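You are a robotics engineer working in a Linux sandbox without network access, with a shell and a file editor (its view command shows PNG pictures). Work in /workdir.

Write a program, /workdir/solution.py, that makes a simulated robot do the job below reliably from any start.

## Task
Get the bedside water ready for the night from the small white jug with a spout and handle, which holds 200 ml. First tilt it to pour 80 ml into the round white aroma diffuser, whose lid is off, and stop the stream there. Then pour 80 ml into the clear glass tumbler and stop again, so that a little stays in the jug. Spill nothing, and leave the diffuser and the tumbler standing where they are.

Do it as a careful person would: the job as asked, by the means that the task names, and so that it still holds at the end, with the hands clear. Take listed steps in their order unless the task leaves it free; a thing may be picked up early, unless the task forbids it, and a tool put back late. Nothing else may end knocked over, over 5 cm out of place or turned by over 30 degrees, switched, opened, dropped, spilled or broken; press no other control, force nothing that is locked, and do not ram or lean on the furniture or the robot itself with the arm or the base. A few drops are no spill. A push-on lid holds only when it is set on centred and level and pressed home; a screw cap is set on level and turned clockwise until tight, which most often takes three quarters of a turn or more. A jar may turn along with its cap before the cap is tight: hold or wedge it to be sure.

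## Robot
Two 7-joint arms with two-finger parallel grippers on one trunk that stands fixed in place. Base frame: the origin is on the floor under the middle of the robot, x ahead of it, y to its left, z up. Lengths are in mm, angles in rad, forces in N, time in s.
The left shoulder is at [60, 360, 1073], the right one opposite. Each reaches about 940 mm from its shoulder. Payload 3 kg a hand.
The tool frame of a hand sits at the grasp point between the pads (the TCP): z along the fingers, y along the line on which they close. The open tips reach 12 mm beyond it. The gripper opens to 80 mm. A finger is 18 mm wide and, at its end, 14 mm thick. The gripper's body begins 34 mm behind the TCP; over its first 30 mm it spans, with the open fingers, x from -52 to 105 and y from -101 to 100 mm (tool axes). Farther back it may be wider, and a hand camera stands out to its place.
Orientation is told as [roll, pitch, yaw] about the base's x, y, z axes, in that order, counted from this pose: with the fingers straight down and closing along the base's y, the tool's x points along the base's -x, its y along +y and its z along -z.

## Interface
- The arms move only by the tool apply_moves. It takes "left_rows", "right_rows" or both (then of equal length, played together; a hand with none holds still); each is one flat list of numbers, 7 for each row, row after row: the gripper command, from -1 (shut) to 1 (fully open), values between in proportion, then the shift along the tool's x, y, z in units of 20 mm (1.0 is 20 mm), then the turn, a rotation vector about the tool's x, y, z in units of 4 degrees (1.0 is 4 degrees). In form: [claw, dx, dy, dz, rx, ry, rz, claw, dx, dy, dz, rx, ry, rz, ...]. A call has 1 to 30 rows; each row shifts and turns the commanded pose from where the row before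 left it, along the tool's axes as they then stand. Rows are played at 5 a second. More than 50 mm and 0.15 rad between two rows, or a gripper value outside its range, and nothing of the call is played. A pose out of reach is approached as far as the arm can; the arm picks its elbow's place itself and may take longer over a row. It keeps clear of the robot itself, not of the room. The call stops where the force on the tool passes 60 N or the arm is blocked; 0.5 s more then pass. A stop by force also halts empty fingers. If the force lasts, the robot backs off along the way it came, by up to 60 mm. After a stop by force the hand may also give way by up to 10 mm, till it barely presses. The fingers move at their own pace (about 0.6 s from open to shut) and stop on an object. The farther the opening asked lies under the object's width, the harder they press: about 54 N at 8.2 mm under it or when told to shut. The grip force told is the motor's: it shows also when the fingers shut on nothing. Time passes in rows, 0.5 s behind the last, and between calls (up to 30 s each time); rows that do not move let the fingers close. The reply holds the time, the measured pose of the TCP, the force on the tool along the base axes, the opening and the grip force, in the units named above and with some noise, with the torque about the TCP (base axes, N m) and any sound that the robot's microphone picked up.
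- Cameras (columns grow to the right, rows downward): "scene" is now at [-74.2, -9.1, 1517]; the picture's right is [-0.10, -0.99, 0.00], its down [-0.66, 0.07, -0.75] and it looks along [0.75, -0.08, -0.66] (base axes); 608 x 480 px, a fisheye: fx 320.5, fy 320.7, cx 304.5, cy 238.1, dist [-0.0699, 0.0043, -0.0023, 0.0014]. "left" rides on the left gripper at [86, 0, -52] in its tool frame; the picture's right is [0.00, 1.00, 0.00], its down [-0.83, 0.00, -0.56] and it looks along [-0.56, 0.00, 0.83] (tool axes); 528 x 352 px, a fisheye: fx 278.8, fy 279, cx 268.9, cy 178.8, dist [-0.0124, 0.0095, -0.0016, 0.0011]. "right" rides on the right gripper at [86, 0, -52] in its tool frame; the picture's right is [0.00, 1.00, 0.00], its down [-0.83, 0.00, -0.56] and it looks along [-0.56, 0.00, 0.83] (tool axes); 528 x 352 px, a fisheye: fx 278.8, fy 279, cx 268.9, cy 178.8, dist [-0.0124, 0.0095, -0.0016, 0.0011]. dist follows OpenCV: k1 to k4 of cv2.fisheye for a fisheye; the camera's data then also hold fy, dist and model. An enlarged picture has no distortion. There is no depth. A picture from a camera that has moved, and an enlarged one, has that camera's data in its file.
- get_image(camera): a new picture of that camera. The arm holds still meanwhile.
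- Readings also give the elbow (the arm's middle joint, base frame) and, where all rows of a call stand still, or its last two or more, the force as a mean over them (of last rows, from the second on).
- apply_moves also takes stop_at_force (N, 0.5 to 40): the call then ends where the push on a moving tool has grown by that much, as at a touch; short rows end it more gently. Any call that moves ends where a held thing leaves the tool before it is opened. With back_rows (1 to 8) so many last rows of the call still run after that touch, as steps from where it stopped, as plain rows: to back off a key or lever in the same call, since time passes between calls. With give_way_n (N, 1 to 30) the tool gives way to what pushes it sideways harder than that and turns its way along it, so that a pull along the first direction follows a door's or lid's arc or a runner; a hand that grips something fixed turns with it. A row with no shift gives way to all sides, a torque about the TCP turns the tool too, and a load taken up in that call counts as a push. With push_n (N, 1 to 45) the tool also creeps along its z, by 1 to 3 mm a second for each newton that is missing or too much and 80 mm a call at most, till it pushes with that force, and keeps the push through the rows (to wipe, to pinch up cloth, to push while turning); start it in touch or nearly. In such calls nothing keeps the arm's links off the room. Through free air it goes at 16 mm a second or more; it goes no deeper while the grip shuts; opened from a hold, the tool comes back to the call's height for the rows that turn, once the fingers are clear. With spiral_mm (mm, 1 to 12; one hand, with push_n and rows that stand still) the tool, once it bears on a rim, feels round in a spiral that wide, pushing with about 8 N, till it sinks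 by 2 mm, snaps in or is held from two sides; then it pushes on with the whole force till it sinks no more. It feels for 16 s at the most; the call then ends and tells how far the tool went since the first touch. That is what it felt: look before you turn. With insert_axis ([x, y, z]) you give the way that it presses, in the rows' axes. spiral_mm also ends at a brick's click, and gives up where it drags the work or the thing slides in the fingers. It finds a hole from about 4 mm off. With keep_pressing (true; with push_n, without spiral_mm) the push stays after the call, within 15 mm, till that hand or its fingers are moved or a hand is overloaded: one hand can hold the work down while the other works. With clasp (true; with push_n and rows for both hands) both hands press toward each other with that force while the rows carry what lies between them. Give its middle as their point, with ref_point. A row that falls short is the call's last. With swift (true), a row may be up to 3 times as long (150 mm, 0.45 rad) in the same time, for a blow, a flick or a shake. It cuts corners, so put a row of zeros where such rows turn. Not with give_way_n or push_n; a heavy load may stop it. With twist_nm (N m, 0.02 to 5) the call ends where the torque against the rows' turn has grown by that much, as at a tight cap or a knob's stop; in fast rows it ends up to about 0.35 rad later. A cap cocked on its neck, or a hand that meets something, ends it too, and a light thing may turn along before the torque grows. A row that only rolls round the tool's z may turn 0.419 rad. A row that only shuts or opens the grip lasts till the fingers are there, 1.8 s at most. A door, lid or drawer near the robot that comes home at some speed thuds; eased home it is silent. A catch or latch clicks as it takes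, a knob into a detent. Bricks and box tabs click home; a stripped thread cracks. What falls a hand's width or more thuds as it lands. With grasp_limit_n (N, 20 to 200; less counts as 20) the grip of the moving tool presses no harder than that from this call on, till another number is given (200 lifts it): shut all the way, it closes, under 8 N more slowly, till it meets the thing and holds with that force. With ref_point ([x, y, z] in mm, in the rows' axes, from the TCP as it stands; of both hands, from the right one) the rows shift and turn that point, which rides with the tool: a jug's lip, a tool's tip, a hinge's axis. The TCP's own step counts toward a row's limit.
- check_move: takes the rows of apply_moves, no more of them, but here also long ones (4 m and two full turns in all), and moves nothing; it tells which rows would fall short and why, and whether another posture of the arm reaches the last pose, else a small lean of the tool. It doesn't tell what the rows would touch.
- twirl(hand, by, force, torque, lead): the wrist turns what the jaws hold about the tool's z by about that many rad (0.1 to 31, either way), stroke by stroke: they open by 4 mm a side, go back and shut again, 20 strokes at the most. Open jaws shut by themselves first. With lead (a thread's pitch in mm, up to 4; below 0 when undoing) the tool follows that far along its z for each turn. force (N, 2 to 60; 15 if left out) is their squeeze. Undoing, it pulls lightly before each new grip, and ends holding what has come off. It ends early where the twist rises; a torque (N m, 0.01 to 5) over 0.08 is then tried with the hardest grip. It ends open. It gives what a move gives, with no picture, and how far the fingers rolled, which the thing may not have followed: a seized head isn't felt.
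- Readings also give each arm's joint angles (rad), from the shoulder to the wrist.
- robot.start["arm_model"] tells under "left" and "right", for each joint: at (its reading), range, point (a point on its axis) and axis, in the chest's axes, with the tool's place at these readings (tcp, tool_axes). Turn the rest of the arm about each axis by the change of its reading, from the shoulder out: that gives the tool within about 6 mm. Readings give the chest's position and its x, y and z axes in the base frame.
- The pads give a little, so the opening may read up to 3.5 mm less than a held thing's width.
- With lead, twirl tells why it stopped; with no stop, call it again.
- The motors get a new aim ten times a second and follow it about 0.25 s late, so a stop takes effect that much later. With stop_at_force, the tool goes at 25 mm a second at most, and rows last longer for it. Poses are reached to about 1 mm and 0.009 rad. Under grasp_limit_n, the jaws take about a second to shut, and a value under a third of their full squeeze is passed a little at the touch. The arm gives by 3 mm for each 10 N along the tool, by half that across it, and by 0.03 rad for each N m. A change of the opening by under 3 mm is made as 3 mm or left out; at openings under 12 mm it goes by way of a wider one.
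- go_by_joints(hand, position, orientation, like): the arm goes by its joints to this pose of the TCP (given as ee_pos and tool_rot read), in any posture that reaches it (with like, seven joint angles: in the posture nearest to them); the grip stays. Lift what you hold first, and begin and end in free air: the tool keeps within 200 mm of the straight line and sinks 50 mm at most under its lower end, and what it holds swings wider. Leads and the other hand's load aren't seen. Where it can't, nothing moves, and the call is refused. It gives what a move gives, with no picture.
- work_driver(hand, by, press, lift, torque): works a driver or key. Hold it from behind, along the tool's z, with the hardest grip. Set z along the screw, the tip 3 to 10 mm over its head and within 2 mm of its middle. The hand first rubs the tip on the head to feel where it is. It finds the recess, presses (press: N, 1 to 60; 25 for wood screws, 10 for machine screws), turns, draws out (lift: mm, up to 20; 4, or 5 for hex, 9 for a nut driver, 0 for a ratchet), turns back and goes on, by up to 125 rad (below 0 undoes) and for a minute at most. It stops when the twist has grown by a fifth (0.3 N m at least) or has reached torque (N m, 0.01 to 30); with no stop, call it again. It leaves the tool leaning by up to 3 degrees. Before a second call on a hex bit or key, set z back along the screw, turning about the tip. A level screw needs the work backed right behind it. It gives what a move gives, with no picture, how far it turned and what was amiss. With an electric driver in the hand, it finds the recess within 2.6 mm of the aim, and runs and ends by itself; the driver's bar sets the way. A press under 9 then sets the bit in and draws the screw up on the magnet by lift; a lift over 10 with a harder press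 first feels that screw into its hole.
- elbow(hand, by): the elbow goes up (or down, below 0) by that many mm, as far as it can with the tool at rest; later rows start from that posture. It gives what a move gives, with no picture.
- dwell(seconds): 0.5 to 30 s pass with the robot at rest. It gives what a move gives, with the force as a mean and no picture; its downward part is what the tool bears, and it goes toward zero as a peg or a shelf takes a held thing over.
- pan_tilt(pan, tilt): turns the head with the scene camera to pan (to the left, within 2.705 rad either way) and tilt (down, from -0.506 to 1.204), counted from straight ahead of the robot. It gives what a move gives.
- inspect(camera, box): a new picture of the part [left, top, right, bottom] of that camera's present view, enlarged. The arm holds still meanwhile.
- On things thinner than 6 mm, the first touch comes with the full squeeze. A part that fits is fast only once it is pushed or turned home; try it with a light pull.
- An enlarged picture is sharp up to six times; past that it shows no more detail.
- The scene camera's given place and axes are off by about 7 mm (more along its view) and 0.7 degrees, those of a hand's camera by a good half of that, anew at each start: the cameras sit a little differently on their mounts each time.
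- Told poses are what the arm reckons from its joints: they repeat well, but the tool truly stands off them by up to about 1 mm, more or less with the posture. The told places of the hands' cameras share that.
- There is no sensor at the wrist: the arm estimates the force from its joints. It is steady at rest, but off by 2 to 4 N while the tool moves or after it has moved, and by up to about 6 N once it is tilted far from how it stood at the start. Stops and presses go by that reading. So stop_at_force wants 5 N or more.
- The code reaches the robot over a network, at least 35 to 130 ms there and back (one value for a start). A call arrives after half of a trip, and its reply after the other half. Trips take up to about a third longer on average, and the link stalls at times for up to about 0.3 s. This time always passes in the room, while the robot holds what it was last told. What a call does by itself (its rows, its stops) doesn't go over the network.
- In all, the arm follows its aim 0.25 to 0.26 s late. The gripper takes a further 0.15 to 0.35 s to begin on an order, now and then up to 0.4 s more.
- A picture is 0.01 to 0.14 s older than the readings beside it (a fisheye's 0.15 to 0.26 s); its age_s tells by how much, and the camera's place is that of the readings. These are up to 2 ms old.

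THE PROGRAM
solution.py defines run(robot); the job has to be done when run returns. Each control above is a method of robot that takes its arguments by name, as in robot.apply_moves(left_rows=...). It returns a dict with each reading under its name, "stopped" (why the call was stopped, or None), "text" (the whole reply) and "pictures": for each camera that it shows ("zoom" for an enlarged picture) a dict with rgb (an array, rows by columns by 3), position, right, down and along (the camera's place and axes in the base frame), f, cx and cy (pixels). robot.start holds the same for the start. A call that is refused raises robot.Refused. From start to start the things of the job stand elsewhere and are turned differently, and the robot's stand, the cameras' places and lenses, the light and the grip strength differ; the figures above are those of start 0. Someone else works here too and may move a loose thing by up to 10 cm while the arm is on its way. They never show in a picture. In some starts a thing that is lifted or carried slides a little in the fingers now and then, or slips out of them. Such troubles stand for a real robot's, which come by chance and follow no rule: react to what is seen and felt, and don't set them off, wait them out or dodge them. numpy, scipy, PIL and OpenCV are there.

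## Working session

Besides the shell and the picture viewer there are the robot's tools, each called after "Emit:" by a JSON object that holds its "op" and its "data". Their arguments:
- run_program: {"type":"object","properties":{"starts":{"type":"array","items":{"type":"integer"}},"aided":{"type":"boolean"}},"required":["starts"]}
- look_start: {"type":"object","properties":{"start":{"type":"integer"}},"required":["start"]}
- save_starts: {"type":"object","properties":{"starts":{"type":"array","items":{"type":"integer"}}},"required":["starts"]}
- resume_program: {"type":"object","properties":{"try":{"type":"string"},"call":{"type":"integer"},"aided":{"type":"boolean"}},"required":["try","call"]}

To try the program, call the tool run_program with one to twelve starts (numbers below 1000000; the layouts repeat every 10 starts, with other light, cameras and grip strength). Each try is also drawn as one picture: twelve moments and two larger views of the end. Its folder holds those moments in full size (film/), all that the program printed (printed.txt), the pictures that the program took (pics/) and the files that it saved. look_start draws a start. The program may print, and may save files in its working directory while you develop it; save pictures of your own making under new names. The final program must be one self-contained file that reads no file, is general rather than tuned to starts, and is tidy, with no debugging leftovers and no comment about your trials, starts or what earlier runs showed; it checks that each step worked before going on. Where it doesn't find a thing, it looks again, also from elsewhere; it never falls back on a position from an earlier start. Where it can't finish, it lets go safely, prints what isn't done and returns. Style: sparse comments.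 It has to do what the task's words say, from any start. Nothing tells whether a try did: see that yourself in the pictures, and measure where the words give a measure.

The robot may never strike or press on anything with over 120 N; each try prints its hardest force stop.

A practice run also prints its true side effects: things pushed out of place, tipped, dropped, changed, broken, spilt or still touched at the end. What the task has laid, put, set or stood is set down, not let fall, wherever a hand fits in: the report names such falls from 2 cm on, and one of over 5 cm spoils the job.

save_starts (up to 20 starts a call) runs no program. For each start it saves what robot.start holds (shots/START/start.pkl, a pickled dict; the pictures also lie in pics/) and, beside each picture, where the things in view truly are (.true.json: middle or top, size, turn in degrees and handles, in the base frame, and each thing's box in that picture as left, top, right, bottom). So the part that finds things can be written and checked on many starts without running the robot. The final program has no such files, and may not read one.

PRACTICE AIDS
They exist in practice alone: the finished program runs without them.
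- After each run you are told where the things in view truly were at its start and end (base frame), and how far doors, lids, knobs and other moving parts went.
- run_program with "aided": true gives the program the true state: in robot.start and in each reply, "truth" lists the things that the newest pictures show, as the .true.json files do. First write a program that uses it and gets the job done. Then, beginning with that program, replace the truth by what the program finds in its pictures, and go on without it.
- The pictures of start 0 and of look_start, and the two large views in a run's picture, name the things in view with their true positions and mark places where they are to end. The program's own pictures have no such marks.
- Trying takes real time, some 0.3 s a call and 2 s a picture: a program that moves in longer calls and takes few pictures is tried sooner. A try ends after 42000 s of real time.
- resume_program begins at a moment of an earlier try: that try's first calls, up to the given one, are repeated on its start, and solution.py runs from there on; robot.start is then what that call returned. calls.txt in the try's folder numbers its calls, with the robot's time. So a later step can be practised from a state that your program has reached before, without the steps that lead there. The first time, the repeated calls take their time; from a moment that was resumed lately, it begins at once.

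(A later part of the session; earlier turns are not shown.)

Emit:
{"op": "run_program", "data": {"starts": [40,41,42,43,44,45,46,47,48,49]}}

```text
start 40: the program ran to its end; ended at 128 s after 76 calls; force stops 0; side effects: none; picture: runs/022_start40/film.png
truly, at the start (base frame, mm): milk jug middle [459.0, -158.0, 550.0], turned 40.0 degrees; aroma diffuser middle [634.0, -213.0, 576.0], turned -140.0 degrees; tumbler middle [390.0, -72.0, 546.0], turned 136.0 degrees; fan head middle [614.0, -18.0, 722.0], turned to -0.0 degrees (shut 0.0, open 25.0); fan rotor middle [626.0, -32.0, 722.0], turned to -0.0 degrees (shut 0.0, open 360.0); desk fan plug middle [642.0, 169.0, 590.0], turned -50.0 degrees; desk fan middle [563.0, 25.0, 589.0], turned 40.0 degrees; fan off button middle [508.0, 45.0, 523.0], slid to -0.0 (shut 0.0, open 3.0); desk fan cord middle [604.0, 147.0, 517.0]; fan high button middle [514.0, -2.0, 523.0], slid to -0.0 (shut 0.0, open 3.0); aroma diffuser power button middle [601.0, -157.0, 576.0], slid to -0.0 (shut 0.0, open 3.0); diffuser lid middle [701.0, -9.0, 520.0], turned -140.0 degrees; parcel scale tare button middle [596.0, -302.0, 524.0], slid to -0.0 (shut 0.0, open 3.0)
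truly, at the end (base frame, mm): milk jug middle [455.0, -160.0, 550.0], turned 45.0 degrees; aroma diffuser middle [634.0, -213.0, 576.0], turned -140.0 degrees; tumbler middle [390.0, -72.0, 546.0], turned 136.0 degrees; fan rotor middle [626.0, -32.0, 722.0], turned to -0.0 degrees (shut 0.0, open 360.0); fan head middle [614.0, -18.0, 722.0], turned to -0.0 degrees (shut 0.0, open 25.0); aroma diffuser power button middle [601.0, -157.0, 576.0], slid to -0.0 (shut 0.0, open 3.0); parcel scale tare button middle [596.0, -302.0, 524.0], slid to -0.0 (shut 0.0, open 3.0); parcel scale middle [615.0, -226.0, 516.0], turned -126.0 degrees; jar candle middle [769.0, -197.0, 548.0], turned -140.0 degrees
truly, parts that move: fan head turns from 0 (shut) to 25 (open) degrees: -0 at the start, -0 to -0 on the way, -0 at the end; fan rotor turns from 0 (shut) to 360 (open) degrees: -0 at the start, -0 to -0 on the way, -0 at the end; fan off button slides from 0 (shut) to 3 (open) mm: -0 at the start, -0 to -0 on the way, -0 at the end; fan high button slides from 0 (shut) to 3 (open) mm: -0 at the start, -0 to -0 on the way, -0 at the end; aroma diffuser power button slides from 0 (shut) to 3 (open) mm: -0 at the start, -0 to -0 on the way, -0 at the end; parcel scale tare button slides from 0 (shut) to 3 (open) mm: -0 at the start, -0 to -0 on the way, -0 at the end; fan low button slides from 0 (shut) to 3 (open) mm: -0 at the start, -0 to -0 on the way, -0 at the end; top bedside drawer slides from 0 (shut) to 292 (open) mm: 41.3 at the start, 41.3 to 41.3 on the way, 41.3 at the end
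The level in the tumbler shows about 77 ml
Done: 80 of 80 ml poured into the diffuser
Done: 79 of 80 ml poured into the tumbler

start 41: the program ran to its end; ended at 116 s after 76 calls; force stops 0; side effects: none; picture: runs/022_start41/film.png
truly, at the start (base frame, mm): milk jug middle [428.0, 13.0, 550.0], turned -136.0 degrees; aroma diffuser middle [619.0, -37.0, 576.0], turned -134.0 degrees; tumbler middle [317.0, 66.0, 546.0], turned -58.0 degrees; fan head middle [576.0, 154.0, 722.0], turned to -0.0 degrees (shut 0.0, open 25.0); fan rotor middle [589.0, 142.0, 722.0], turned to -0.0 degrees (shut 0.0, open 360.0); desk fan plug middle [581.0, 344.0, 590.0], turned -44.0 degrees; desk fan middle [519.0, 191.0, 589.0], turned 46.0 degrees; fan off button middle [462.0, 204.0, 523.0], slid to -0.0 (shut 0.0, open 3.0); parcel scale tare button middle [592.0, -129.0, 524.0], slid to -0.0 (shut 0.0, open 3.0); fan high button middle [474.0, 158.0, 523.0], slid to -0.0 (shut 0.0, open 3.0); desk fan cord middle [545.0, 317.0, 516.0]
truly, at the end (base frame, mm): milk jug middle [428.0, 12.0, 550.0], turned -136.0 degrees; aroma diffuser middle [619.0, -37.0, 576.0], turned -134.0 degrees; tumbler middle [317.0, 66.0, 546.0], turned -58.0 degrees; fan head middle [576.0, 154.0, 722.0], turned to -0.0 degrees (shut 0.0, open 25.0); fan rotor middle [589.0, 142.0, 722.0], turned to -0.0 degrees (shut 0.0, open 360.0); plush cushion middle [872.0, -645.0, 796.0]; parcel scale tare button middle [592.0, -129.0, 524.0], slid to -0.0 (shut 0.0, open 3.0)
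truly, parts that move: fan head turns from 0 (shut) to 25 (open) degrees: -0 at the start, -0 to -0 on the way, -0 at the end; fan rotor turns from 0 (shut) to 360 (open) degrees: -0 at the start, -0 to -0 on the way, -0 at the end; fan off button slides from 0 (shut) to 3 (open) mm: -0 at the start, -0 to -0 on the way, -0 at the end; parcel scale tare button slides from 0 (shut) to 3 (open) mm: -0 at the start, -0 to -0 on the way, -0 at the end; fan high button slides from 0 (shut) to 3 (open) mm: -0 at the start, -0 to -0 on the way, -0 at the end; aroma diffuser power button slides from 0 (shut) to 3 (open) mm: -0 at the start, -0 to -0 on the way, -0 at the end; fan low button slides from 0 (shut) to 3 (open) mm: -0 at the start, -0 to -0 on the way, -0 at the end; top bedside drawer slides from 0 (shut) to 292 (open) mm: 0 at the start, 0 to 0 on the way, 0 at the end
The level in the tumbler shows about 74 ml
Done: 80 of 80 ml poured into the diffuser
Done: 81 of 80 ml poured into the tumbler

start 42: the program ran to its end; ended at 127 s after 76 calls; force stops 0; side effects: none; picture: runs/022_start42/film.png
truly, at the start (base frame, mm): milk jug middle [437.0, -14.0, 554.0], turned 41.0 degrees; aroma diffuser middle [614.0, -64.0, 580.0], turned -139.0 degrees; tumbler middle [346.0, 59.0, 550.0], turned -73.0 degrees; fan head middle [589.0, 130.0, 726.0], turned to -0.0 degrees (shut 0.0, open 25.0); fan rotor middle [601.0, 116.0, 726.0], turned to -0.0 degrees (shut 0.0, open 360.0); parcel scale tare button middle [578.0, -154.0, 528.0], slid to -0.0 (shut 0.0, open 3.0); desk fan plug middle [612.0, 318.0, 594.0], turned -49.0 degrees; parcel scale middle [595.0, -78.0, 519.0], turned -125.0 degrees; desk fan middle [536.0,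 172.0, 592.0], turned 41.0 degrees; fan high button middle [488.0, 144.0, 527.0], slid to -0.0 (shut 0.0, open 3.0); fan off button middle [481.0, 190.0, 527.0], slid to -0.0 (shut 0.0, open 3.0)
truly, at the end (base frame, mm): milk jug middle [438.0, -14.0, 554.0], turned 41.0 degrees; aroma diffuser middle [614.0, -64.0, 580.0], turned -139.0 degrees; tumbler middle [346.0, 59.0, 550.0], turned -73.0 degrees; fan head middle [589.0, 130.0, 726.0], turned to -0.0 degrees (shut 0.0, open 25.0); fan rotor middle [601.0, 116.0, 726.0], turned to -0.0 degrees (shut 0.0, open 360.0); parcel scale tare button middle [578.0, -154.0, 528.0], slid to -0.0 (shut 0.0, open 3.0); plush cushion middle [808.0, -694.0, 800.0]
truly, parts that move: fan head turns from 0 (shut) to 25 (open) degrees: -0 at the start, -0 to -0 on the way, -0 at the end; fan rotor turns from 0 (shut) to 360 (open) degrees: -0 at the start, -0 to -0 on the way, -0 at the end; parcel scale tare button slides from 0 (shut) to 3 (open) mm: -0 at the start, -0 to -0 on the way, -0 at the end; fan high button slides from 0 (shut) to 3 (open) mm: -0 at the start, -0 to -0 on the way, -0 at the end; fan off button slides from 0 (shut) to 3 (open) mm: -0 at the start, -0 to -0 on the way, -0 at the end; aroma diffuser power button slides from 0 (shut) to 3 (open) mm: -0 at the start, -0 to -0 on the way, -0 at the end; top bedside drawer slides from 0 (shut) to 292 (open) mm: 50.1 at the start, 50.1 to 50.1 on the way, 50.1 at the end; fan low button slides from 0 (shut) to 3 (open) mm: -0 at the start, -0 to -0 on the way, -0 at the end
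The level in the tumbler shows about 80 ml
Done: 79 of 80 ml poured into the diffuser
Done: 80 of 80 ml poured into the tumbler

start 43: the program ran to its end; ended at 131 s after 76 calls; force stops 0; side effects: none; picture: runs/022_start43/film.png
truly, at the start (base frame, mm): milk jug middle [477.0, -36.0, 549.0], turned 41.0 degrees; aroma diffuser middle [654.0, -86.0, 575.0], turned -139.0 degrees; tumbler middle [402.0, 70.0, 545.0], turned -81.0 degrees; fan head middle [629.0, 108.0, 721.0], turned to -0.0 degrees (shut 0.0, open 25.0); fan rotor middle [641.0, 94.0, 721.0], turned to -0.0 degrees (shut 0.0, open 360.0); desk fan plug middle [652.0, 296.0, 590.0], turned -49.0 degrees; parcel scale tare button middle [618.0, -176.0, 524.0], slid to -0.0 (shut 0.0, open 3.0); aroma diffuser power button middle [619.0, -31.0, 575.0], slid to -0.0 (shut 0.0, open 3.0); desk fan middle [576.0, 150.0, 588.0], turned 41.0 degrees; parcel scale middle [634.0, -100.0, 515.0], turned -125.0 degrees; fan off button middle [520.0, 168.0, 523.0], slid to -0.0 (shut 0.0, open 3.0); fan low button middle [522.0, 143.0, 523.0], slid to -0.0 (shut 0.0, open 3.0); fan high button middle [528.0, 122.0, 523.0], slid to -0.0 (shut 0.0, open 3.0); desk fan cord middle [614.0, 273.0, 516.0]; diffuser lid middle [715.0, 119.0, 519.0], turned -139.0 degrees; jar candle middle [788.0, -67.0, 547.0], turned -139.0 degrees
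truly, at the end (base frame, mm): milk jug middle [478.0, -36.0, 549.0], turned 41.0 degrees; aroma diffuser middle [654.0, -86.0, 575.0], turned -139.0 degrees; tumbler middle [402.0, 70.0, 545.0], turned -81.0 degrees; parcel scale tare button middle [618.0, -176.0, 524.0], slid to -0.0 (shut 0.0, open 3.0); fan head middle [629.0, 108.0, 721.0], turned to -0.0 degrees (shut 0.0, open 25.0); fan rotor middle [641.0, 94.0, 721.0], turned to -0.0 degrees (shut 0.0, open 360.0)
truly, parts that move: fan head turns from 0 (shut) to 25 (open) degrees: -0 at the start, -0 to -0 on the way, -0 at the end; fan rotor turns from 0 (shut) to 360 (open) degrees: -0 at the start, -0 to -0 on the way, -0 at the end; parcel scale tare button slides from 0 (shut) to 3 (open) mm: -0 at the start, -0 to -0 on the way, -0 at the end; aroma diffuser power button slides from 0 (shut) to 3 (open) mm: -0 at the start, -0 to -0 on the way, -0 at the end; fan off button slides from 0 (shut) to 3 (open) mm: -0 at the start, -0 to -0 on the way, -0 at the end; fan low button slides from 0 (shut) to 3 (open) mm: -0 at the start, -0 to -0 on the way, -0 at the end; fan high button slides from 0 (shut) to 3 (open) mm: -0 at the start, -0 to -0 on the way, -0 at the end; top bedside drawer slides from 0 (shut) to 292 (open) mm: 0 at the start, 0 to 0 on the way, 0 at the end
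The level in the tumbler shows about 84 ml
Done: 83 of 80 ml poured into the diffuser
Done: 81 of 80 ml poured into the tumbler

start 44: the program ran to its end; ended at 122 s after 76 calls; force stops 0; side effects: none; picture: runs/022_start44/film.png
truly, at the start (base frame, mm): milk jug middle [452.0, -38.0, 551.0], turned -125.0 degrees; aroma diffuser middle [638.0, -62.0, 577.0], turned -134.0 degrees; tumbler middle [347.0, 34.0, 547.0], turned 46.0 degrees; fan head middle [597.0, 129.0, 723.0], turned to -0.0 degrees (shut 0.0, open 25.0); fan rotor middle [610.0, 116.0, 723.0], turned to -0.0 degrees (shut 0.0, open 360.0); desk fan plug middle [604.0, 319.0, 592.0], turned -44.0 degrees; desk fan middle [541.0, 167.0, 590.0], turned 46.0 degrees; fan off button middle [484.0, 180.0, 524.0], slid to -0.0 (shut 0.0, open 3.0); fan low button middle [488.0, 155.0, 524.0], slid to -0.0 (shut 0.0, open 3.0); desk fan cord middle [568.0, 293.0, 518.0]; fan high button middle [495.0, 134.0, 524.0], slid to -0.0 (shut 0.0, open 3.0); diffuser lid middle [682.0, 148.0, 521.0], turned -134.0 degrees; parcel scale tare button middle [610.0, -155.0, 525.0], slid to -0.0 (shut 0.0, open 3.0); parcel scale middle [620.0, -77.0, 517.0], turned -120.0 degrees
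truly, at the end (base frame, mm): milk jug middle [452.0, -39.0, 551.0], turned -125.0 degrees; aroma diffuser middle [638.0, -62.0, 577.0], turned -134.0 degrees; tumbler middle [347.0, 34.0, 547.0], turned 46.0 degrees; fan head middle [597.0, 129.0, 723.0], turned to -0.0 degrees (shut 0.0, open 25.0); fan rotor middle [610.0, 116.0, 723.0], turned to -0.0 degrees (shut 0.0, open 360.0); parcel scale tare button middle [610.0, -155.0, 525.0], slid to -0.0 (shut 0.0, open 3.0)
truly, parts that move: fan head turns from 0 (shut) to 25 (open) degrees: -0 at the start, -0 to -0 on the way, -0 at the end; fan rotor turns from 0 (shut) to 360 (open) degrees: -0 at the start, -0 to -0 on the way, -0 at the end; fan off button slides from 0 (shut) to 3 (open) mm: -0 at the start, -0 to -0 on the way, -0 at the end; fan low button slides from 0 (shut) to 3 (open) mm: -0 at the start, -0 to -0 on the way, -0 at the end; fan high button slides from 0 (shut) to 3 (open) mm: -0 at the start, -0 to -0 on the way, -0 at the end; parcel scale tare button slides from 0 (shut) to 3 (open) mm: -0 at the start, -0 to -0 on the way, -0 at the end; aroma diffuser power button slides from 0 (shut) to 3 (open) mm: -0 at the start, -0 to -0 on the way, -0 at the end; top bedside drawer slides from 0 (shut) to 292 (open) mm: 0 at the start, 0 to 0 on the way, 0 at the end
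The level in the tumbler shows about 81 ml
Done: 79 of 80 ml poured into the diffuser
Done: 81 of 80 ml poured into the tumbler

start 45: the program ran to its end; ended at 130 s after 85 calls; force stops 0; side effects: none; picture: runs/022_start45/film.png
truly, at the start (base frame, mm): milk jug middle [453.0, -109.0, 542.0], turned -121.0 degrees; aroma diffuser middle [642.0, -157.0, 568.0], turned -140.0 degrees; tumbler middle [421.0, 2.0, 538.0], turned -140.0 degrees; fan head middle [622.0, 37.0, 714.0], turned to -0.0 degrees (shut 0.0, open 25.0); fan rotor middle [634.0, 23.0, 714.0], turned to -0.0 degrees (shut 0.0, open 360.0); desk fan plug middle [649.0, 225.0, 582.0], turned -50.0 degrees; desk fan middle [570.0, 81.0, 581.0], turned 40.0 degrees; desk fan cord middle [611.0, 203.0, 509.0]; fan off button middle [515.0, 100.0, 515.0], slid to -0.0 (shut 0.0, open 3.0); fan high button middle [521.0, 53.0, 515.0], slid to -0.0 (shut 0.0, open 3.0); parcel scale tare button middle [605.0, -246.0, 516.0], slid to -0.0 (shut 0.0, open 3.0); diffuser lid middle [709.0, 47.0, 512.0], turned -140.0 degrees; parcel scale middle [623.0, -170.0, 508.0], turned -126.0 degrees
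truly, at the end (base frame, mm): milk jug middle [451.0, -113.0, 542.0], turned -115.0 degrees; aroma diffuser middle [642.0, -157.0, 568.0], turned -140.0 degrees; tumbler middle [421.0, 2.0, 538.0], turned -140.0 degrees; parcel scale tare button middle [605.0, -246.0, 516.0], slid to -0.0 (shut 0.0, open 3.0); fan rotor middle [634.0, 23.0, 714.0], turned to -0.0 degrees (shut 0.0, open 360.0); fan head middle [622.0, 37.0, 714.0], turned to -0.0 degrees (shut 0.0, open 25.0); parcel scale middle [623.0, -170.0, 508.0], turned -126.0 degrees
truly, parts that move: fan head turns from 0 (shut) to 25 (open) degrees: -0 at the start, -0 to -0 on the way, -0 at the end; fan rotor turns from 0 (shut) to 360 (open) degrees: -0 at the start, -0 to -0 on the way, -0 at the end; fan off button slides from 0 (shut) to 3 (open) mm: -0 at the start, -0 to -0 on the way, -0 at the end; fan high button slides from 0 (shut) to 3 (open) mm: -0 at the start, -0 to -0 on the way, -0 at the end; parcel scale tare button slides from 0 (shut) to 3 (open) mm: -0 at the start, -0 to -0 on the way, -0 at the end; aroma diffuser power button slides from 0 (shut) to 3 (open) mm: -0 at the start, -0 to -0 on the way, -0 at the end; fan low button slides from 0 (shut) to 3 (open) mm: -0 at the start, -0 to -0 on the way, -0 at the end; top bedside drawer slides from 0 (shut) to 292 (open) mm: 34.6 at the start, 34.6 to 34.6 on the way, 34.6 at the end
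The level in the tumbler shows about 82 ml
Done: 78 of 80 ml poured into the diffuser
Done: 79 of 80 ml poured into the tumbler

start 46: the program ran to its end; ended at 197 s after 117 calls; force stops 0; side effects: none; picture: runs/022_start46/film.png
truly, at the start (base frame, mm): milk jug middle [482.0, -26.0, 553.0], turned 44.0 degrees; aroma diffuser middle [662.0, -66.0, 579.0], turned -136.0 degrees; tumbler middle [419.0, 58.0, 549.0], turned 137.0 degrees; fan head middle [626.0, 126.0, 725.0], turned to -0.0 degrees (shut 0.0, open 25.0); fan rotor middle [639.0, 113.0, 725.0], turned to -0.0 degrees (shut 0.0, open 360.0); desk fan plug middle [638.0, 315.0, 593.0], turned -46.0 degrees; parcel scale tare button middle [631.0, -158.0, 527.0], slid to -0.0 (shut 0.0, open 3.0); parcel scale middle [643.0, -81.0, 518.0], turned -122.0 degrees; fan off button middle [514.0, 180.0, 526.0], slid to -0.0 (shut 0.0, open 3.0); desk fan middle [571.0, 165.0, 592.0], turned 44.0 degrees; fan high button middle [524.0, 134.0, 526.0], slid to -0.0 (shut 0.0, open 3.0); desk fan cord middle [602.0, 290.0, 519.0]
truly, at the end (base frame, mm): milk jug middle [483.0, -26.0, 553.0], turned 44.0 degrees; aroma diffuser middle [662.0, -66.0, 579.0], turned -136.0 degrees; tumbler middle [419.0, 58.0, 549.0], turned 137.0 degrees; fan head middle [626.0, 126.0, 725.0], turned to -0.0 degrees (shut 0.0, open 25.0); parcel scale tare button middle [631.0, -158.0, 527.0], slid to -0.0 (shut 0.0, open 3.0); fan rotor middle [639.0, 113.0, 725.0], turned to -0.0 degrees (shut 0.0, open 360.0)
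truly, parts that move: fan head turns from 0 (shut) to 25 (open) degrees: -0 at the start, -0 to -0 on the way, -0 at the end; fan rotor turns from 0 (shut) to 360 (open) degrees: -0 at the start, -0 to -0 on the way, -0 at the end; parcel scale tare button slides from 0 (shut) to 3 (open) mm: -0 at the start, -0 to -0 on the way, -0 at the end; fan off button slides from 0 (shut) to 3 (open) mm: -0 at the start, -0 to -0 on the way, -0 at the end; fan high button slides from 0 (shut) to 3 (open) mm: -0 at the start, -0 to -0 on the way, -0 at the end; aroma diffuser power button slides from 0 (shut) to 3 (open) mm: -0 at the start, -0 to -0 on the way, -0 at the end; fan low button slides from 0 (shut) to 3 (open) mm: -0 at the start, -0 to -0 on the way, -0 at the end; top bedside drawer slides from 0 (shut) to 292 (open) mm: 47.7 at the start, 47.7 to 47.7 on the way, 47.7 at the end
Interrupted: the jug is not seen in the fingers
The level in the tumbler shows about 80 ml
Done: 78 of 80 ml poured into the diffuser
Done: 81 of 80 ml poured into the tumbler

start 47: the program ran to its end; ended at 183 s after 107 calls; force stops 0; side effects: spilled 6 ml or g; something was spilt; picture: runs/022_start47/film.png
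truly, at the start (base frame, mm): milk jug middle [483.0, -121.0, 542.0], turned 45.0 degrees; aroma diffuser middle [663.0, -160.0, 568.0], turned -135.0 degrees; tumbler middle [438.0, -8.0, 538.0], turned 129.0 degrees; fan head middle [625.0, 32.0, 714.0], turned to -0.0 degrees (shut 0.0, open 25.0); fan rotor middle [638.0, 19.0, 714.0], turned to -0.0 degrees (shut 0.0, open 360.0); desk fan plug middle [635.0, 221.0, 583.0], turned -45.0 degrees; desk fan middle [569.0, 71.0, 581.0], turned 45.0 degrees; fan off button middle [513.0, 85.0, 515.0], slid to -0.0 (shut 0.0, open 3.0); fan low button middle [516.0, 60.0, 515.0], slid to -0.0 (shut 0.0, open 3.0); fan high button middle [523.0, 39.0, 515.0], slid to -0.0 (shut 0.0, open 3.0); desk fan cord middle [599.0, 196.0, 509.0]; diffuser lid middle [711.0, 49.0, 512.0], turned -135.0 degrees; parcel scale tare button middle [633.0, -252.0, 516.0], slid to -0.0 (shut 0.0, open 3.0)
truly, at the end (base frame, mm): milk jug middle [483.0, -121.0, 542.0], turned 45.0 degrees; aroma diffuser middle [663.0, -160.0, 568.0], turned -135.0 degrees; tumbler middle [438.0, -8.0, 538.0], turned 129.0 degrees; parcel scale tare button middle [633.0, -252.0, 516.0], slid to -0.0 (shut 0.0, open 3.0); fan rotor middle [638.0, 19.0, 714.0], turned to -0.0 degrees (shut 0.0, open 360.0); aroma diffuser power button middle [624.0, -108.0, 568.0], slid to -0.0 (shut 0.0, open 3.0); fan head middle [625.0, 32.0, 714.0], turned to -0.0 degrees (shut 0.0, open 25.0); parcel scale middle [645.0, -175.0, 508.0], turned -121.0 degrees
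truly, parts that move: fan head turns from 0 (shut) to 25 (open) degrees: -0 at the start, -0 to -0 on the way, -0 at the end; fan rotor turns from 0 (shut) to 360 (open) degrees: -0 at the start, -0 to -0 on the way, -0 at the end; fan off button slides from 0 (shut) to 3 (open) mm: -0 at the start, -0 to -0 on the way, -0 at the end; fan low button slides from 0 (shut) to 3 (open) mm: -0 at the start, -0 to -0 on the way, -0 at the end; fan high button slides from 0 (shut) to 3 (open) mm: -0 at the start, -0 to -0 on the way, -0 at the end; parcel scale tare button slides from 0 (shut) to 3 (open) mm: -0 at the start, -0 to -0 on the way, -0 at the end; aroma diffuser power button slides from 0 (shut) to 3 (open) mm: -0 at the start, -0 to -0 on the way, -0 at the end; top bedside drawer slides from 0 (shut) to 292 (open) mm: 33 at the start, 33 to 33 on the way, 33 at the end
Interrupted: the jug is not seen in the fingers
The level in the tumbler shows about 75 ml
Done: 80 of 80 ml poured into the diffuser
Done: 80 of 80 ml poured into the tumbler

start 48: the program ran to its end; ended at 135 s after 76 calls; force stops 0; side effects: none; picture: runs/022_start48/film.png
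truly, at the start (base frame, mm): milk jug middle [470.0, 28.0, 542.0], turned 52.0 degrees; aroma diffuser middle [653.0, 11.0, 568.0], turned -128.0 degrees; tumbler middle [384.0, 110.0, 538.0], turned -5.0 degrees; fan head middle [592.0, 198.0, 714.0], turned to -0.0 degrees (shut 0.0, open 25.0); fan rotor middle [607.0, 186.0, 714.0], turned to -0.0 degrees (shut 0.0, open 360.0); desk fan plug middle [580.0, 387.0, 582.0], turned -38.0 degrees; parcel scale tare button middle [634.0, -83.0, 516.0], slid to -0.0 (shut 0.0, open 3.0); desk fan middle [533.0, 229.0, 580.0], turned 52.0 degrees; fan off button middle [475.0, 237.0, 515.0], slid to -0.0 (shut 0.0, open 3.0); desk fan cord middle [547.0, 357.0, 508.0]; fan low button middle [481.0, 213.0, 515.0], slid to -0.0 (shut 0.0, open 3.0); fan high button middle [491.0, 192.0, 515.0], slid to -0.0 (shut 0.0, open 3.0); parcel scale middle [637.0, -5.0, 507.0], turned -114.0 degrees; diffuser lid middle [676.0, 225.0, 512.0], turned -128.0 degrees; jar candle middle [781.0, 55.0, 539.0], turned -128.0 degrees
truly, at the end (base frame, mm): milk jug middle [465.0, 25.0, 542.0], turned 55.0 degrees; aroma diffuser middle [653.0, 11.0, 568.0], turned -128.0 degrees; tumbler middle [384.0, 110.0, 538.0], turned -5.0 degrees; fan head middle [592.0, 198.0, 714.0], turned to -0.0 degrees (shut 0.0, open 25.0); fan rotor middle [607.0, 186.0, 714.0], turned to -0.0 degrees (shut 0.0, open 360.0)
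truly, parts that move: fan head turns from 0 (shut) to 25 (open) degrees: -0 at the start, -0 to -0 on the way, -0 at the end; fan rotor turns from 0 (shut) to 360 (open) degrees: -0 at the start, -0 to -0 on the way, -0 at the end; parcel scale tare button slides from 0 (shut) to 3 (open) mm: -0 at the start, -0 to -0 on the way, -0 at the end; fan off button slides from 0 (shut) to 3 (open) mm: -0 at the start, -0 to -0 on the way, -0 at the end; fan low button slides from 0 (shut) to 3 (open) mm: -0 at the start, -0 to -0 on the way, -0 at the end; fan high button slides from 0 (shut) to 3 (open) mm: -0 at the start, -0 to -0 on the way, -0 at the end; aroma diffuser power button slides from 0 (shut) to 3 (open) mm: -0 at the start, -0 to -0 on the way, -0 at the end; top bedside drawer slides from 0 (shut) to 292 (open) mm: 53.4 at the start, 53.4 to 53.4 on the way, 53.4 at the end
The level in the tumbler shows about 77 ml
Done: 83 of 80 ml poured into the diffuser
Done: 80 of 80 ml poured into the tumbler

start 49: the program ran to its end; ended at 127 s after 76 calls; force stops 0; side effects: none; picture: runs/022_start49/film.png
truly, at the start (base frame, mm): milk jug middle [459.0, -29.0, 551.0], turned 50.0 degrees; aroma diffuser middle [641.0, -53.0, 577.0], turned -130.0 degrees; tumbler middle [356.0, 23.0, 547.0], turned -70.0 degrees; fan head middle [587.0, 135.0, 723.0], turned to -0.0 degrees (shut 0.0, open 25.0); fan rotor middle [601.0, 123.0, 723.0], turned to -0.0 degrees (shut 0.0, open 360.0); desk fan plug middle [582.0, 325.0, 591.0], turned -40.0 degrees; desk fan middle [529.0, 169.0, 589.0], turned 50.0 degrees; fan off button middle [471.0, 179.0, 524.0], slid to -0.0 (shut 0.0, open 3.0); fan low button middle [477.0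, 154.0, 524.0], slid to -0.0 (shut 0.0, open 3.0); fan high button middle [485.0, 134.0, 524.0], slid to -0.0 (shut 0.0, open 3.0); desk fan cord middle [548.0, 297.0, 517.0]; diffuser lid middle [671.0, 160.0, 521.0], turned -130.0 degrees; parcel scale tare button middle [619.0, -147.0, 525.0], slid to -0.0 (shut 0.0, open 3.0)
truly, at the end (base frame, mm): milk jug middle [459.0, -30.0, 551.0], turned 50.0 degrees; aroma diffuser middle [641.0, -53.0, 577.0], turned -130.0 degrees; tumbler middle [356.0, 23.0, 547.0], turned -70.0 degrees; fan head middle [587.0, 135.0, 723.0], turned to -0.0 degrees (shut 0.0, open 25.0); fan rotor middle [601.0, 123.0, 723.0], turned to -0.0 degrees (shut 0.0, open 360.0); parcel scale tare button middle [619.0, -147.0, 525.0], slid to -0.0 (shut 0.0, open 3.0)
truly, parts that move: fan head turns from 0 (shut) to 25 (open) degrees: -0 at the start, -0 to -0 on the way, -0 at the end; fan rotor turns from 0 (shut) to 360 (open) degrees: -0 at the start, -0 to -0 on the way, -0 at the end; fan off button slides from 0 (shut) to 3 (open) mm: -0 at the start, -0 to -0 on the way, -0 at the end; fan low button slides from 0 (shut) to 3 (open) mm: -0 at the start, -0 to -0 on the way, -0 at the end; fan high button slides from 0 (shut) to 3 (open) mm: -0 at the start, -0 to -0 on the way, -0 at the end; parcel scale tare button slides from 0 (shut) to 3 (open) mm: -0 at the start, -0 to -0 on the way, -0 at the end; aroma diffuser power button slides from 0 (shut) to 3 (open) mm: -0 at the start, -0 to -0 on the way, -0 at the end; top bedside drawer slides from 0 (shut) to 292 (open) mm: 0 at the start, 0 to 0 on the way, 0 at the end
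The level in the tumbler shows about 80 ml
Done: 83 of 80 ml poured into the diffuser
Done: 79 of 80 ml poured into the tumbler
```

```bash
cd /workdir; md5sum solution.py; cp src/a_vis.py dev/a_vis_022.py; cp src/b_job.py dev/b_job_022.py; for s in 46 47; do echo == $s; cut -c1-150 runs/022_start$s/calls.txt | head -52; ls runs/022_start$s/pics | grep png | tr '\n' ' '; echo; done
```

```text
ef245978cdb976b691825c0d93bcb296  solution.py
== 46
1 2.0 s apply_moves
2 3.9 s apply_moves
3 6.0 s go_by_joints
4 7.4 s pan_tilt
5 8.4 s dwell
6 8.5 s get_image
7 8.6 s inspect
8 18.0 s apply_moves
9 19.7 s apply_moves
10 19.8 s get_image
11 21.5 s apply_moves
12 21.6 s get_image
13 23.9 s apply_moves
14 23.9 s get_image
15 26.4 s apply_moves
16 28.6 s apply_moves
17 34.6 s apply_moves
18 36.0 s apply_moves
19 37.4 s apply_moves
20 39.1 s apply_moves
21 39.2 s get_image
22 44.4 s apply_moves
23 47.8 s apply_moves
24 49.8 s apply_moves
25 49.8 s get_image
26 53.7 s apply_moves
27 53.8 s get_image
28 55.4 s apply_moves
29 55.5 s get_image
30 57.9 s apply_moves
31 58.1 s get_image
32 58.2 s get_image
33 61.4 s apply_moves
34 63.6 s apply_moves
35 63.6 s get_image
36 63.8 s get_image
37 65.6 s apply_moves
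38 67.6 s apply_moves
39 69.7 s apply_moves
40 69.8 s get_image
41 71.5 s apply_moves
42 75.9 s apply_moves
43 79.2 s apply_moves
44 80.8 s go_by_joints
45 81.9 s pan_tilt
46 82.9 s dwell
47 83.0 s get_image
48 83.1 s inspect
49 92.6 s apply_moves
50 94.3 s apply_moves
51 94.4 s get_image
52 96.2 s apply_moves
000_left.png 000_right.png 000_scene.png 007_scene.png 008_zoom.png 012_right.png 014_right.png 017_right.png 025_right.png 031_right.png 033_right.png 036_right.png 038_right.png 039_right.png 043_right.png 044_right.png 049_right.png 058_scene.png 059_zoom.png 063_right.png 065_right.png 068_right.png 076_right.png 081_right.png 084_right.png 086_right.png 088_right.png 091_right.png 092_zoom.png 094_right.png 095_zoom.png 097_right.png 098_zoom.png 102_zoom.png 103_right.png 105_right.png 106_zoom.png 110_right.png 112_right.png 115_right.png 118_zoom.png 120_right.png 124_right.png 128_right.png 131_right.png 139_right.png 
== 47
1 2.4 s apply_moves
2 3.9 s apply_moves
3 4.6 s go_by_joints
4 5.9 s pan_tilt
5 7.0 s dwell
6 7.0 s get_image
7 7.1 s inspect
8 16.8 s apply_moves
9 18.5 s apply_moves
10 18.6 s get_image
11 20.3 s apply_moves
12 20.4 s get_image
13 23.1 s apply_moves
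14 23.1 s get_image
15 25.6 s apply_moves
16 27.9 s apply_moves
17 33.6 s apply_moves
18 35.0 s apply_moves
19 36.5 s apply_moves
20 38.2 s apply_moves
21 38.3 s get_image
22 43.5 s apply_moves
23 46.9 s apply_moves
24 48.8 s apply_moves
25 48.9 s get_image
26 52.8 s apply_moves
27 52.8 s get_image
28 54.4 s apply_moves
29 54.5 s get_image
30 56.9 s apply_moves
31 57.0 s get_image
32 59.4 s apply_moves
33 59.5 s get_image
34 59.6 s get_image
35 62.9 s apply_moves
36 65.0 s apply_moves
37 65.0 s get_image
38 65.3 s get_image
39 67.1 s apply_moves
40 68.9 s apply_moves
41 71.0 s apply_moves
42 71.1 s get_image
43 72.8 s apply_moves
44 77.3 s apply_moves
45 80.7 s apply_moves
46 82.1 s go_by_joints
47 83.1 s pan_tilt
48 84.2 s dwell
49 84.2 s get_image
50 84.3 s inspect
51 93.5 s apply_moves
52 95.3 s apply_moves
000_left.png 000_right.png 000_scene.png 007_scene.png 008_zoom.png 012_right.png 014_right.png 017_right.png 025_right.png 031_right.png 033_right.png 036_right.png 038_right.png 040_right.png 042_right.png 046_right.png 047_right.png 052_right.png 061_scene.png 062_zoom.png 066_right.png 068_right.png 074_right.png 076_right.png 079_right.png 081_right.png 083_right.png 084_zoom.png 087_right.png 089_right.png 092_right.png 095_right.png 096_zoom.png 100_right.png 102_right.png 106_right.png 108_zoom.png 110_right.png 115_right.png 119_right.png 121_right.png 130_right.png 
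```

View /workdir/runs/022_start47/film.png

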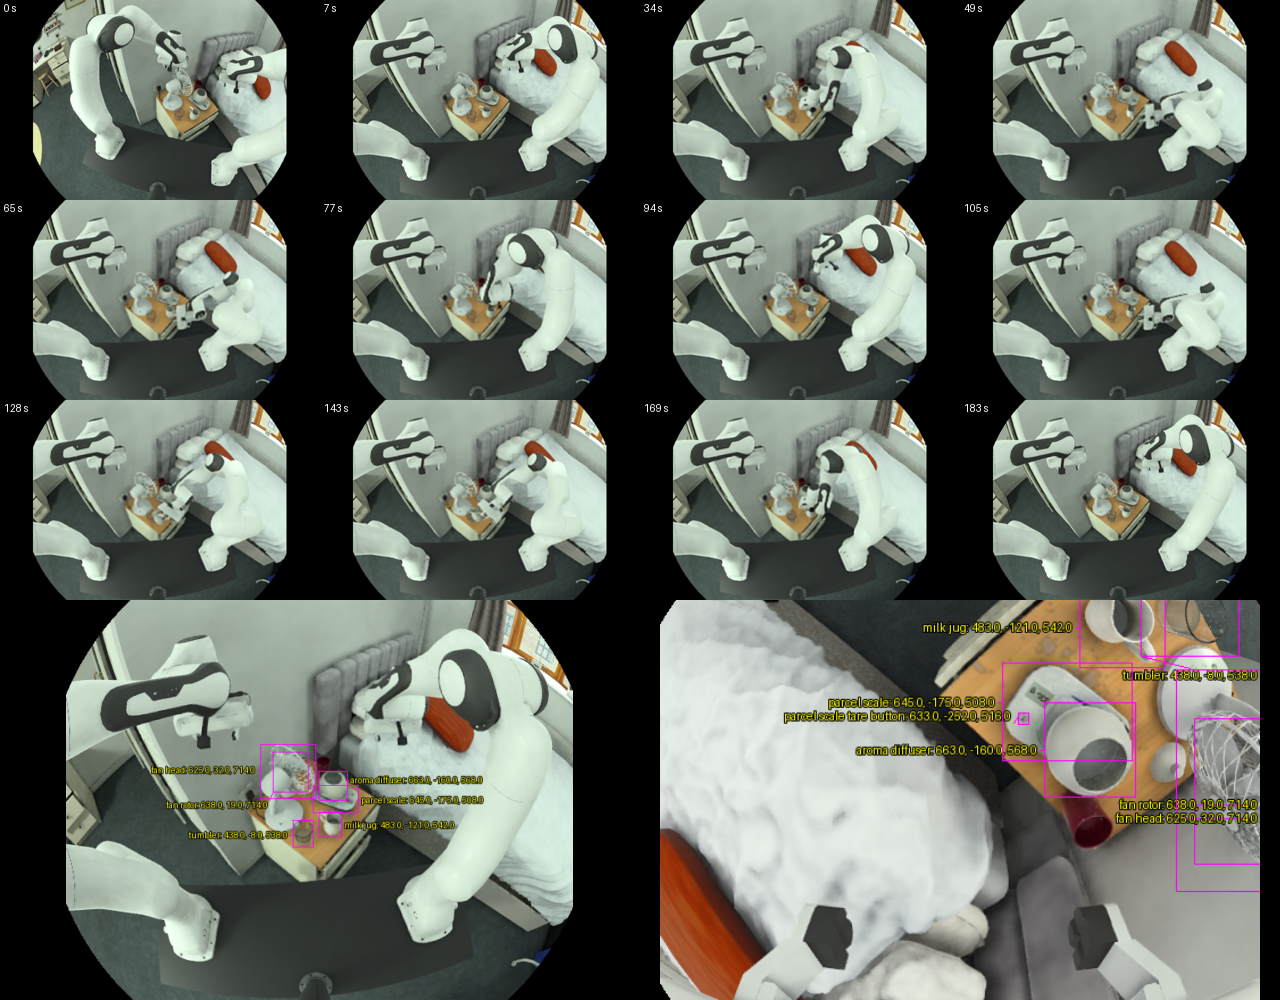

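```bash
cd /workdir; a=runs/022_start46/pics; b=runs/022_start47/pics; python dev/mont.py /tmp/m1.png 3 640 $a/033_right.png $a/036_right.png $a/038_right.png $a/043_right.png $a/049_right.png $a/088_right.png;  python dev/mont.py /tmp/m2.png 3 640 $b/033_right.png $b/036_right.png $b/038_right.png $b/040_right.png $b/042_right.png $b/046_right.png $b/052_right.png $b/062_zoom.png $b/083_right.png; cat $a/038_right.json; ls runs/022_start46; cat dev/mont.py
```

```text
{"position": [350.3, -137.2, 730.1], "right": [0.8257, 0.006, 0.564], "down": [0.468, -0.5655, -0.6791], "along": [0.3149, 0.8246, -0.4698], "f": 278.8, "cx": 268.9, "cy": 178.8, "fy": 279.0, "dist": [-0.0124, 0.0095, -0.0016, 0.0011], "model": "fisheye", "age_s": 0.243}calls.txt
film
film.png
pics
printed.txt
solution.py
import cv2,glob,numpy as np,sys
def mont(files,out,cols=3,size=608,label=True):
    ims=[]
    for x in files:
        im=cv2.imread(x) if isinstance(x,str) else x
        s=size/max(im.shape[:2]); im=cv2.resize(im,None,fx=s,fy=s,interpolation=cv2.INTER_AREA if s<1 else cv2.INTER_CUBIC)
        if label and isinstance(x,str): cv2.putText(im,x.split('/')[-1][:-4],(3,14),0,0.5,(0,255,255),1)
        ims.append(im)
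    h=max(i.shape[0] for i in ims); w=max(i.shape[1] for i in ims)
    rows=(len(ims)+cols-1)//cols
    M=np.zeros((rows*h,cols*w,3),np.uint8)
    for k,i in enumerate(ims): M[k//cols*h:k//cols*h+i.shape[0],k%cols*w:k%cols*w+i.shape[1]]=i
    cv2.imwrite(out,M)
if __name__=='__main__':
    mont(sys.argv[4:],sys.argv[1],int(sys.argv[2]),int(sys.argv[3]))
```

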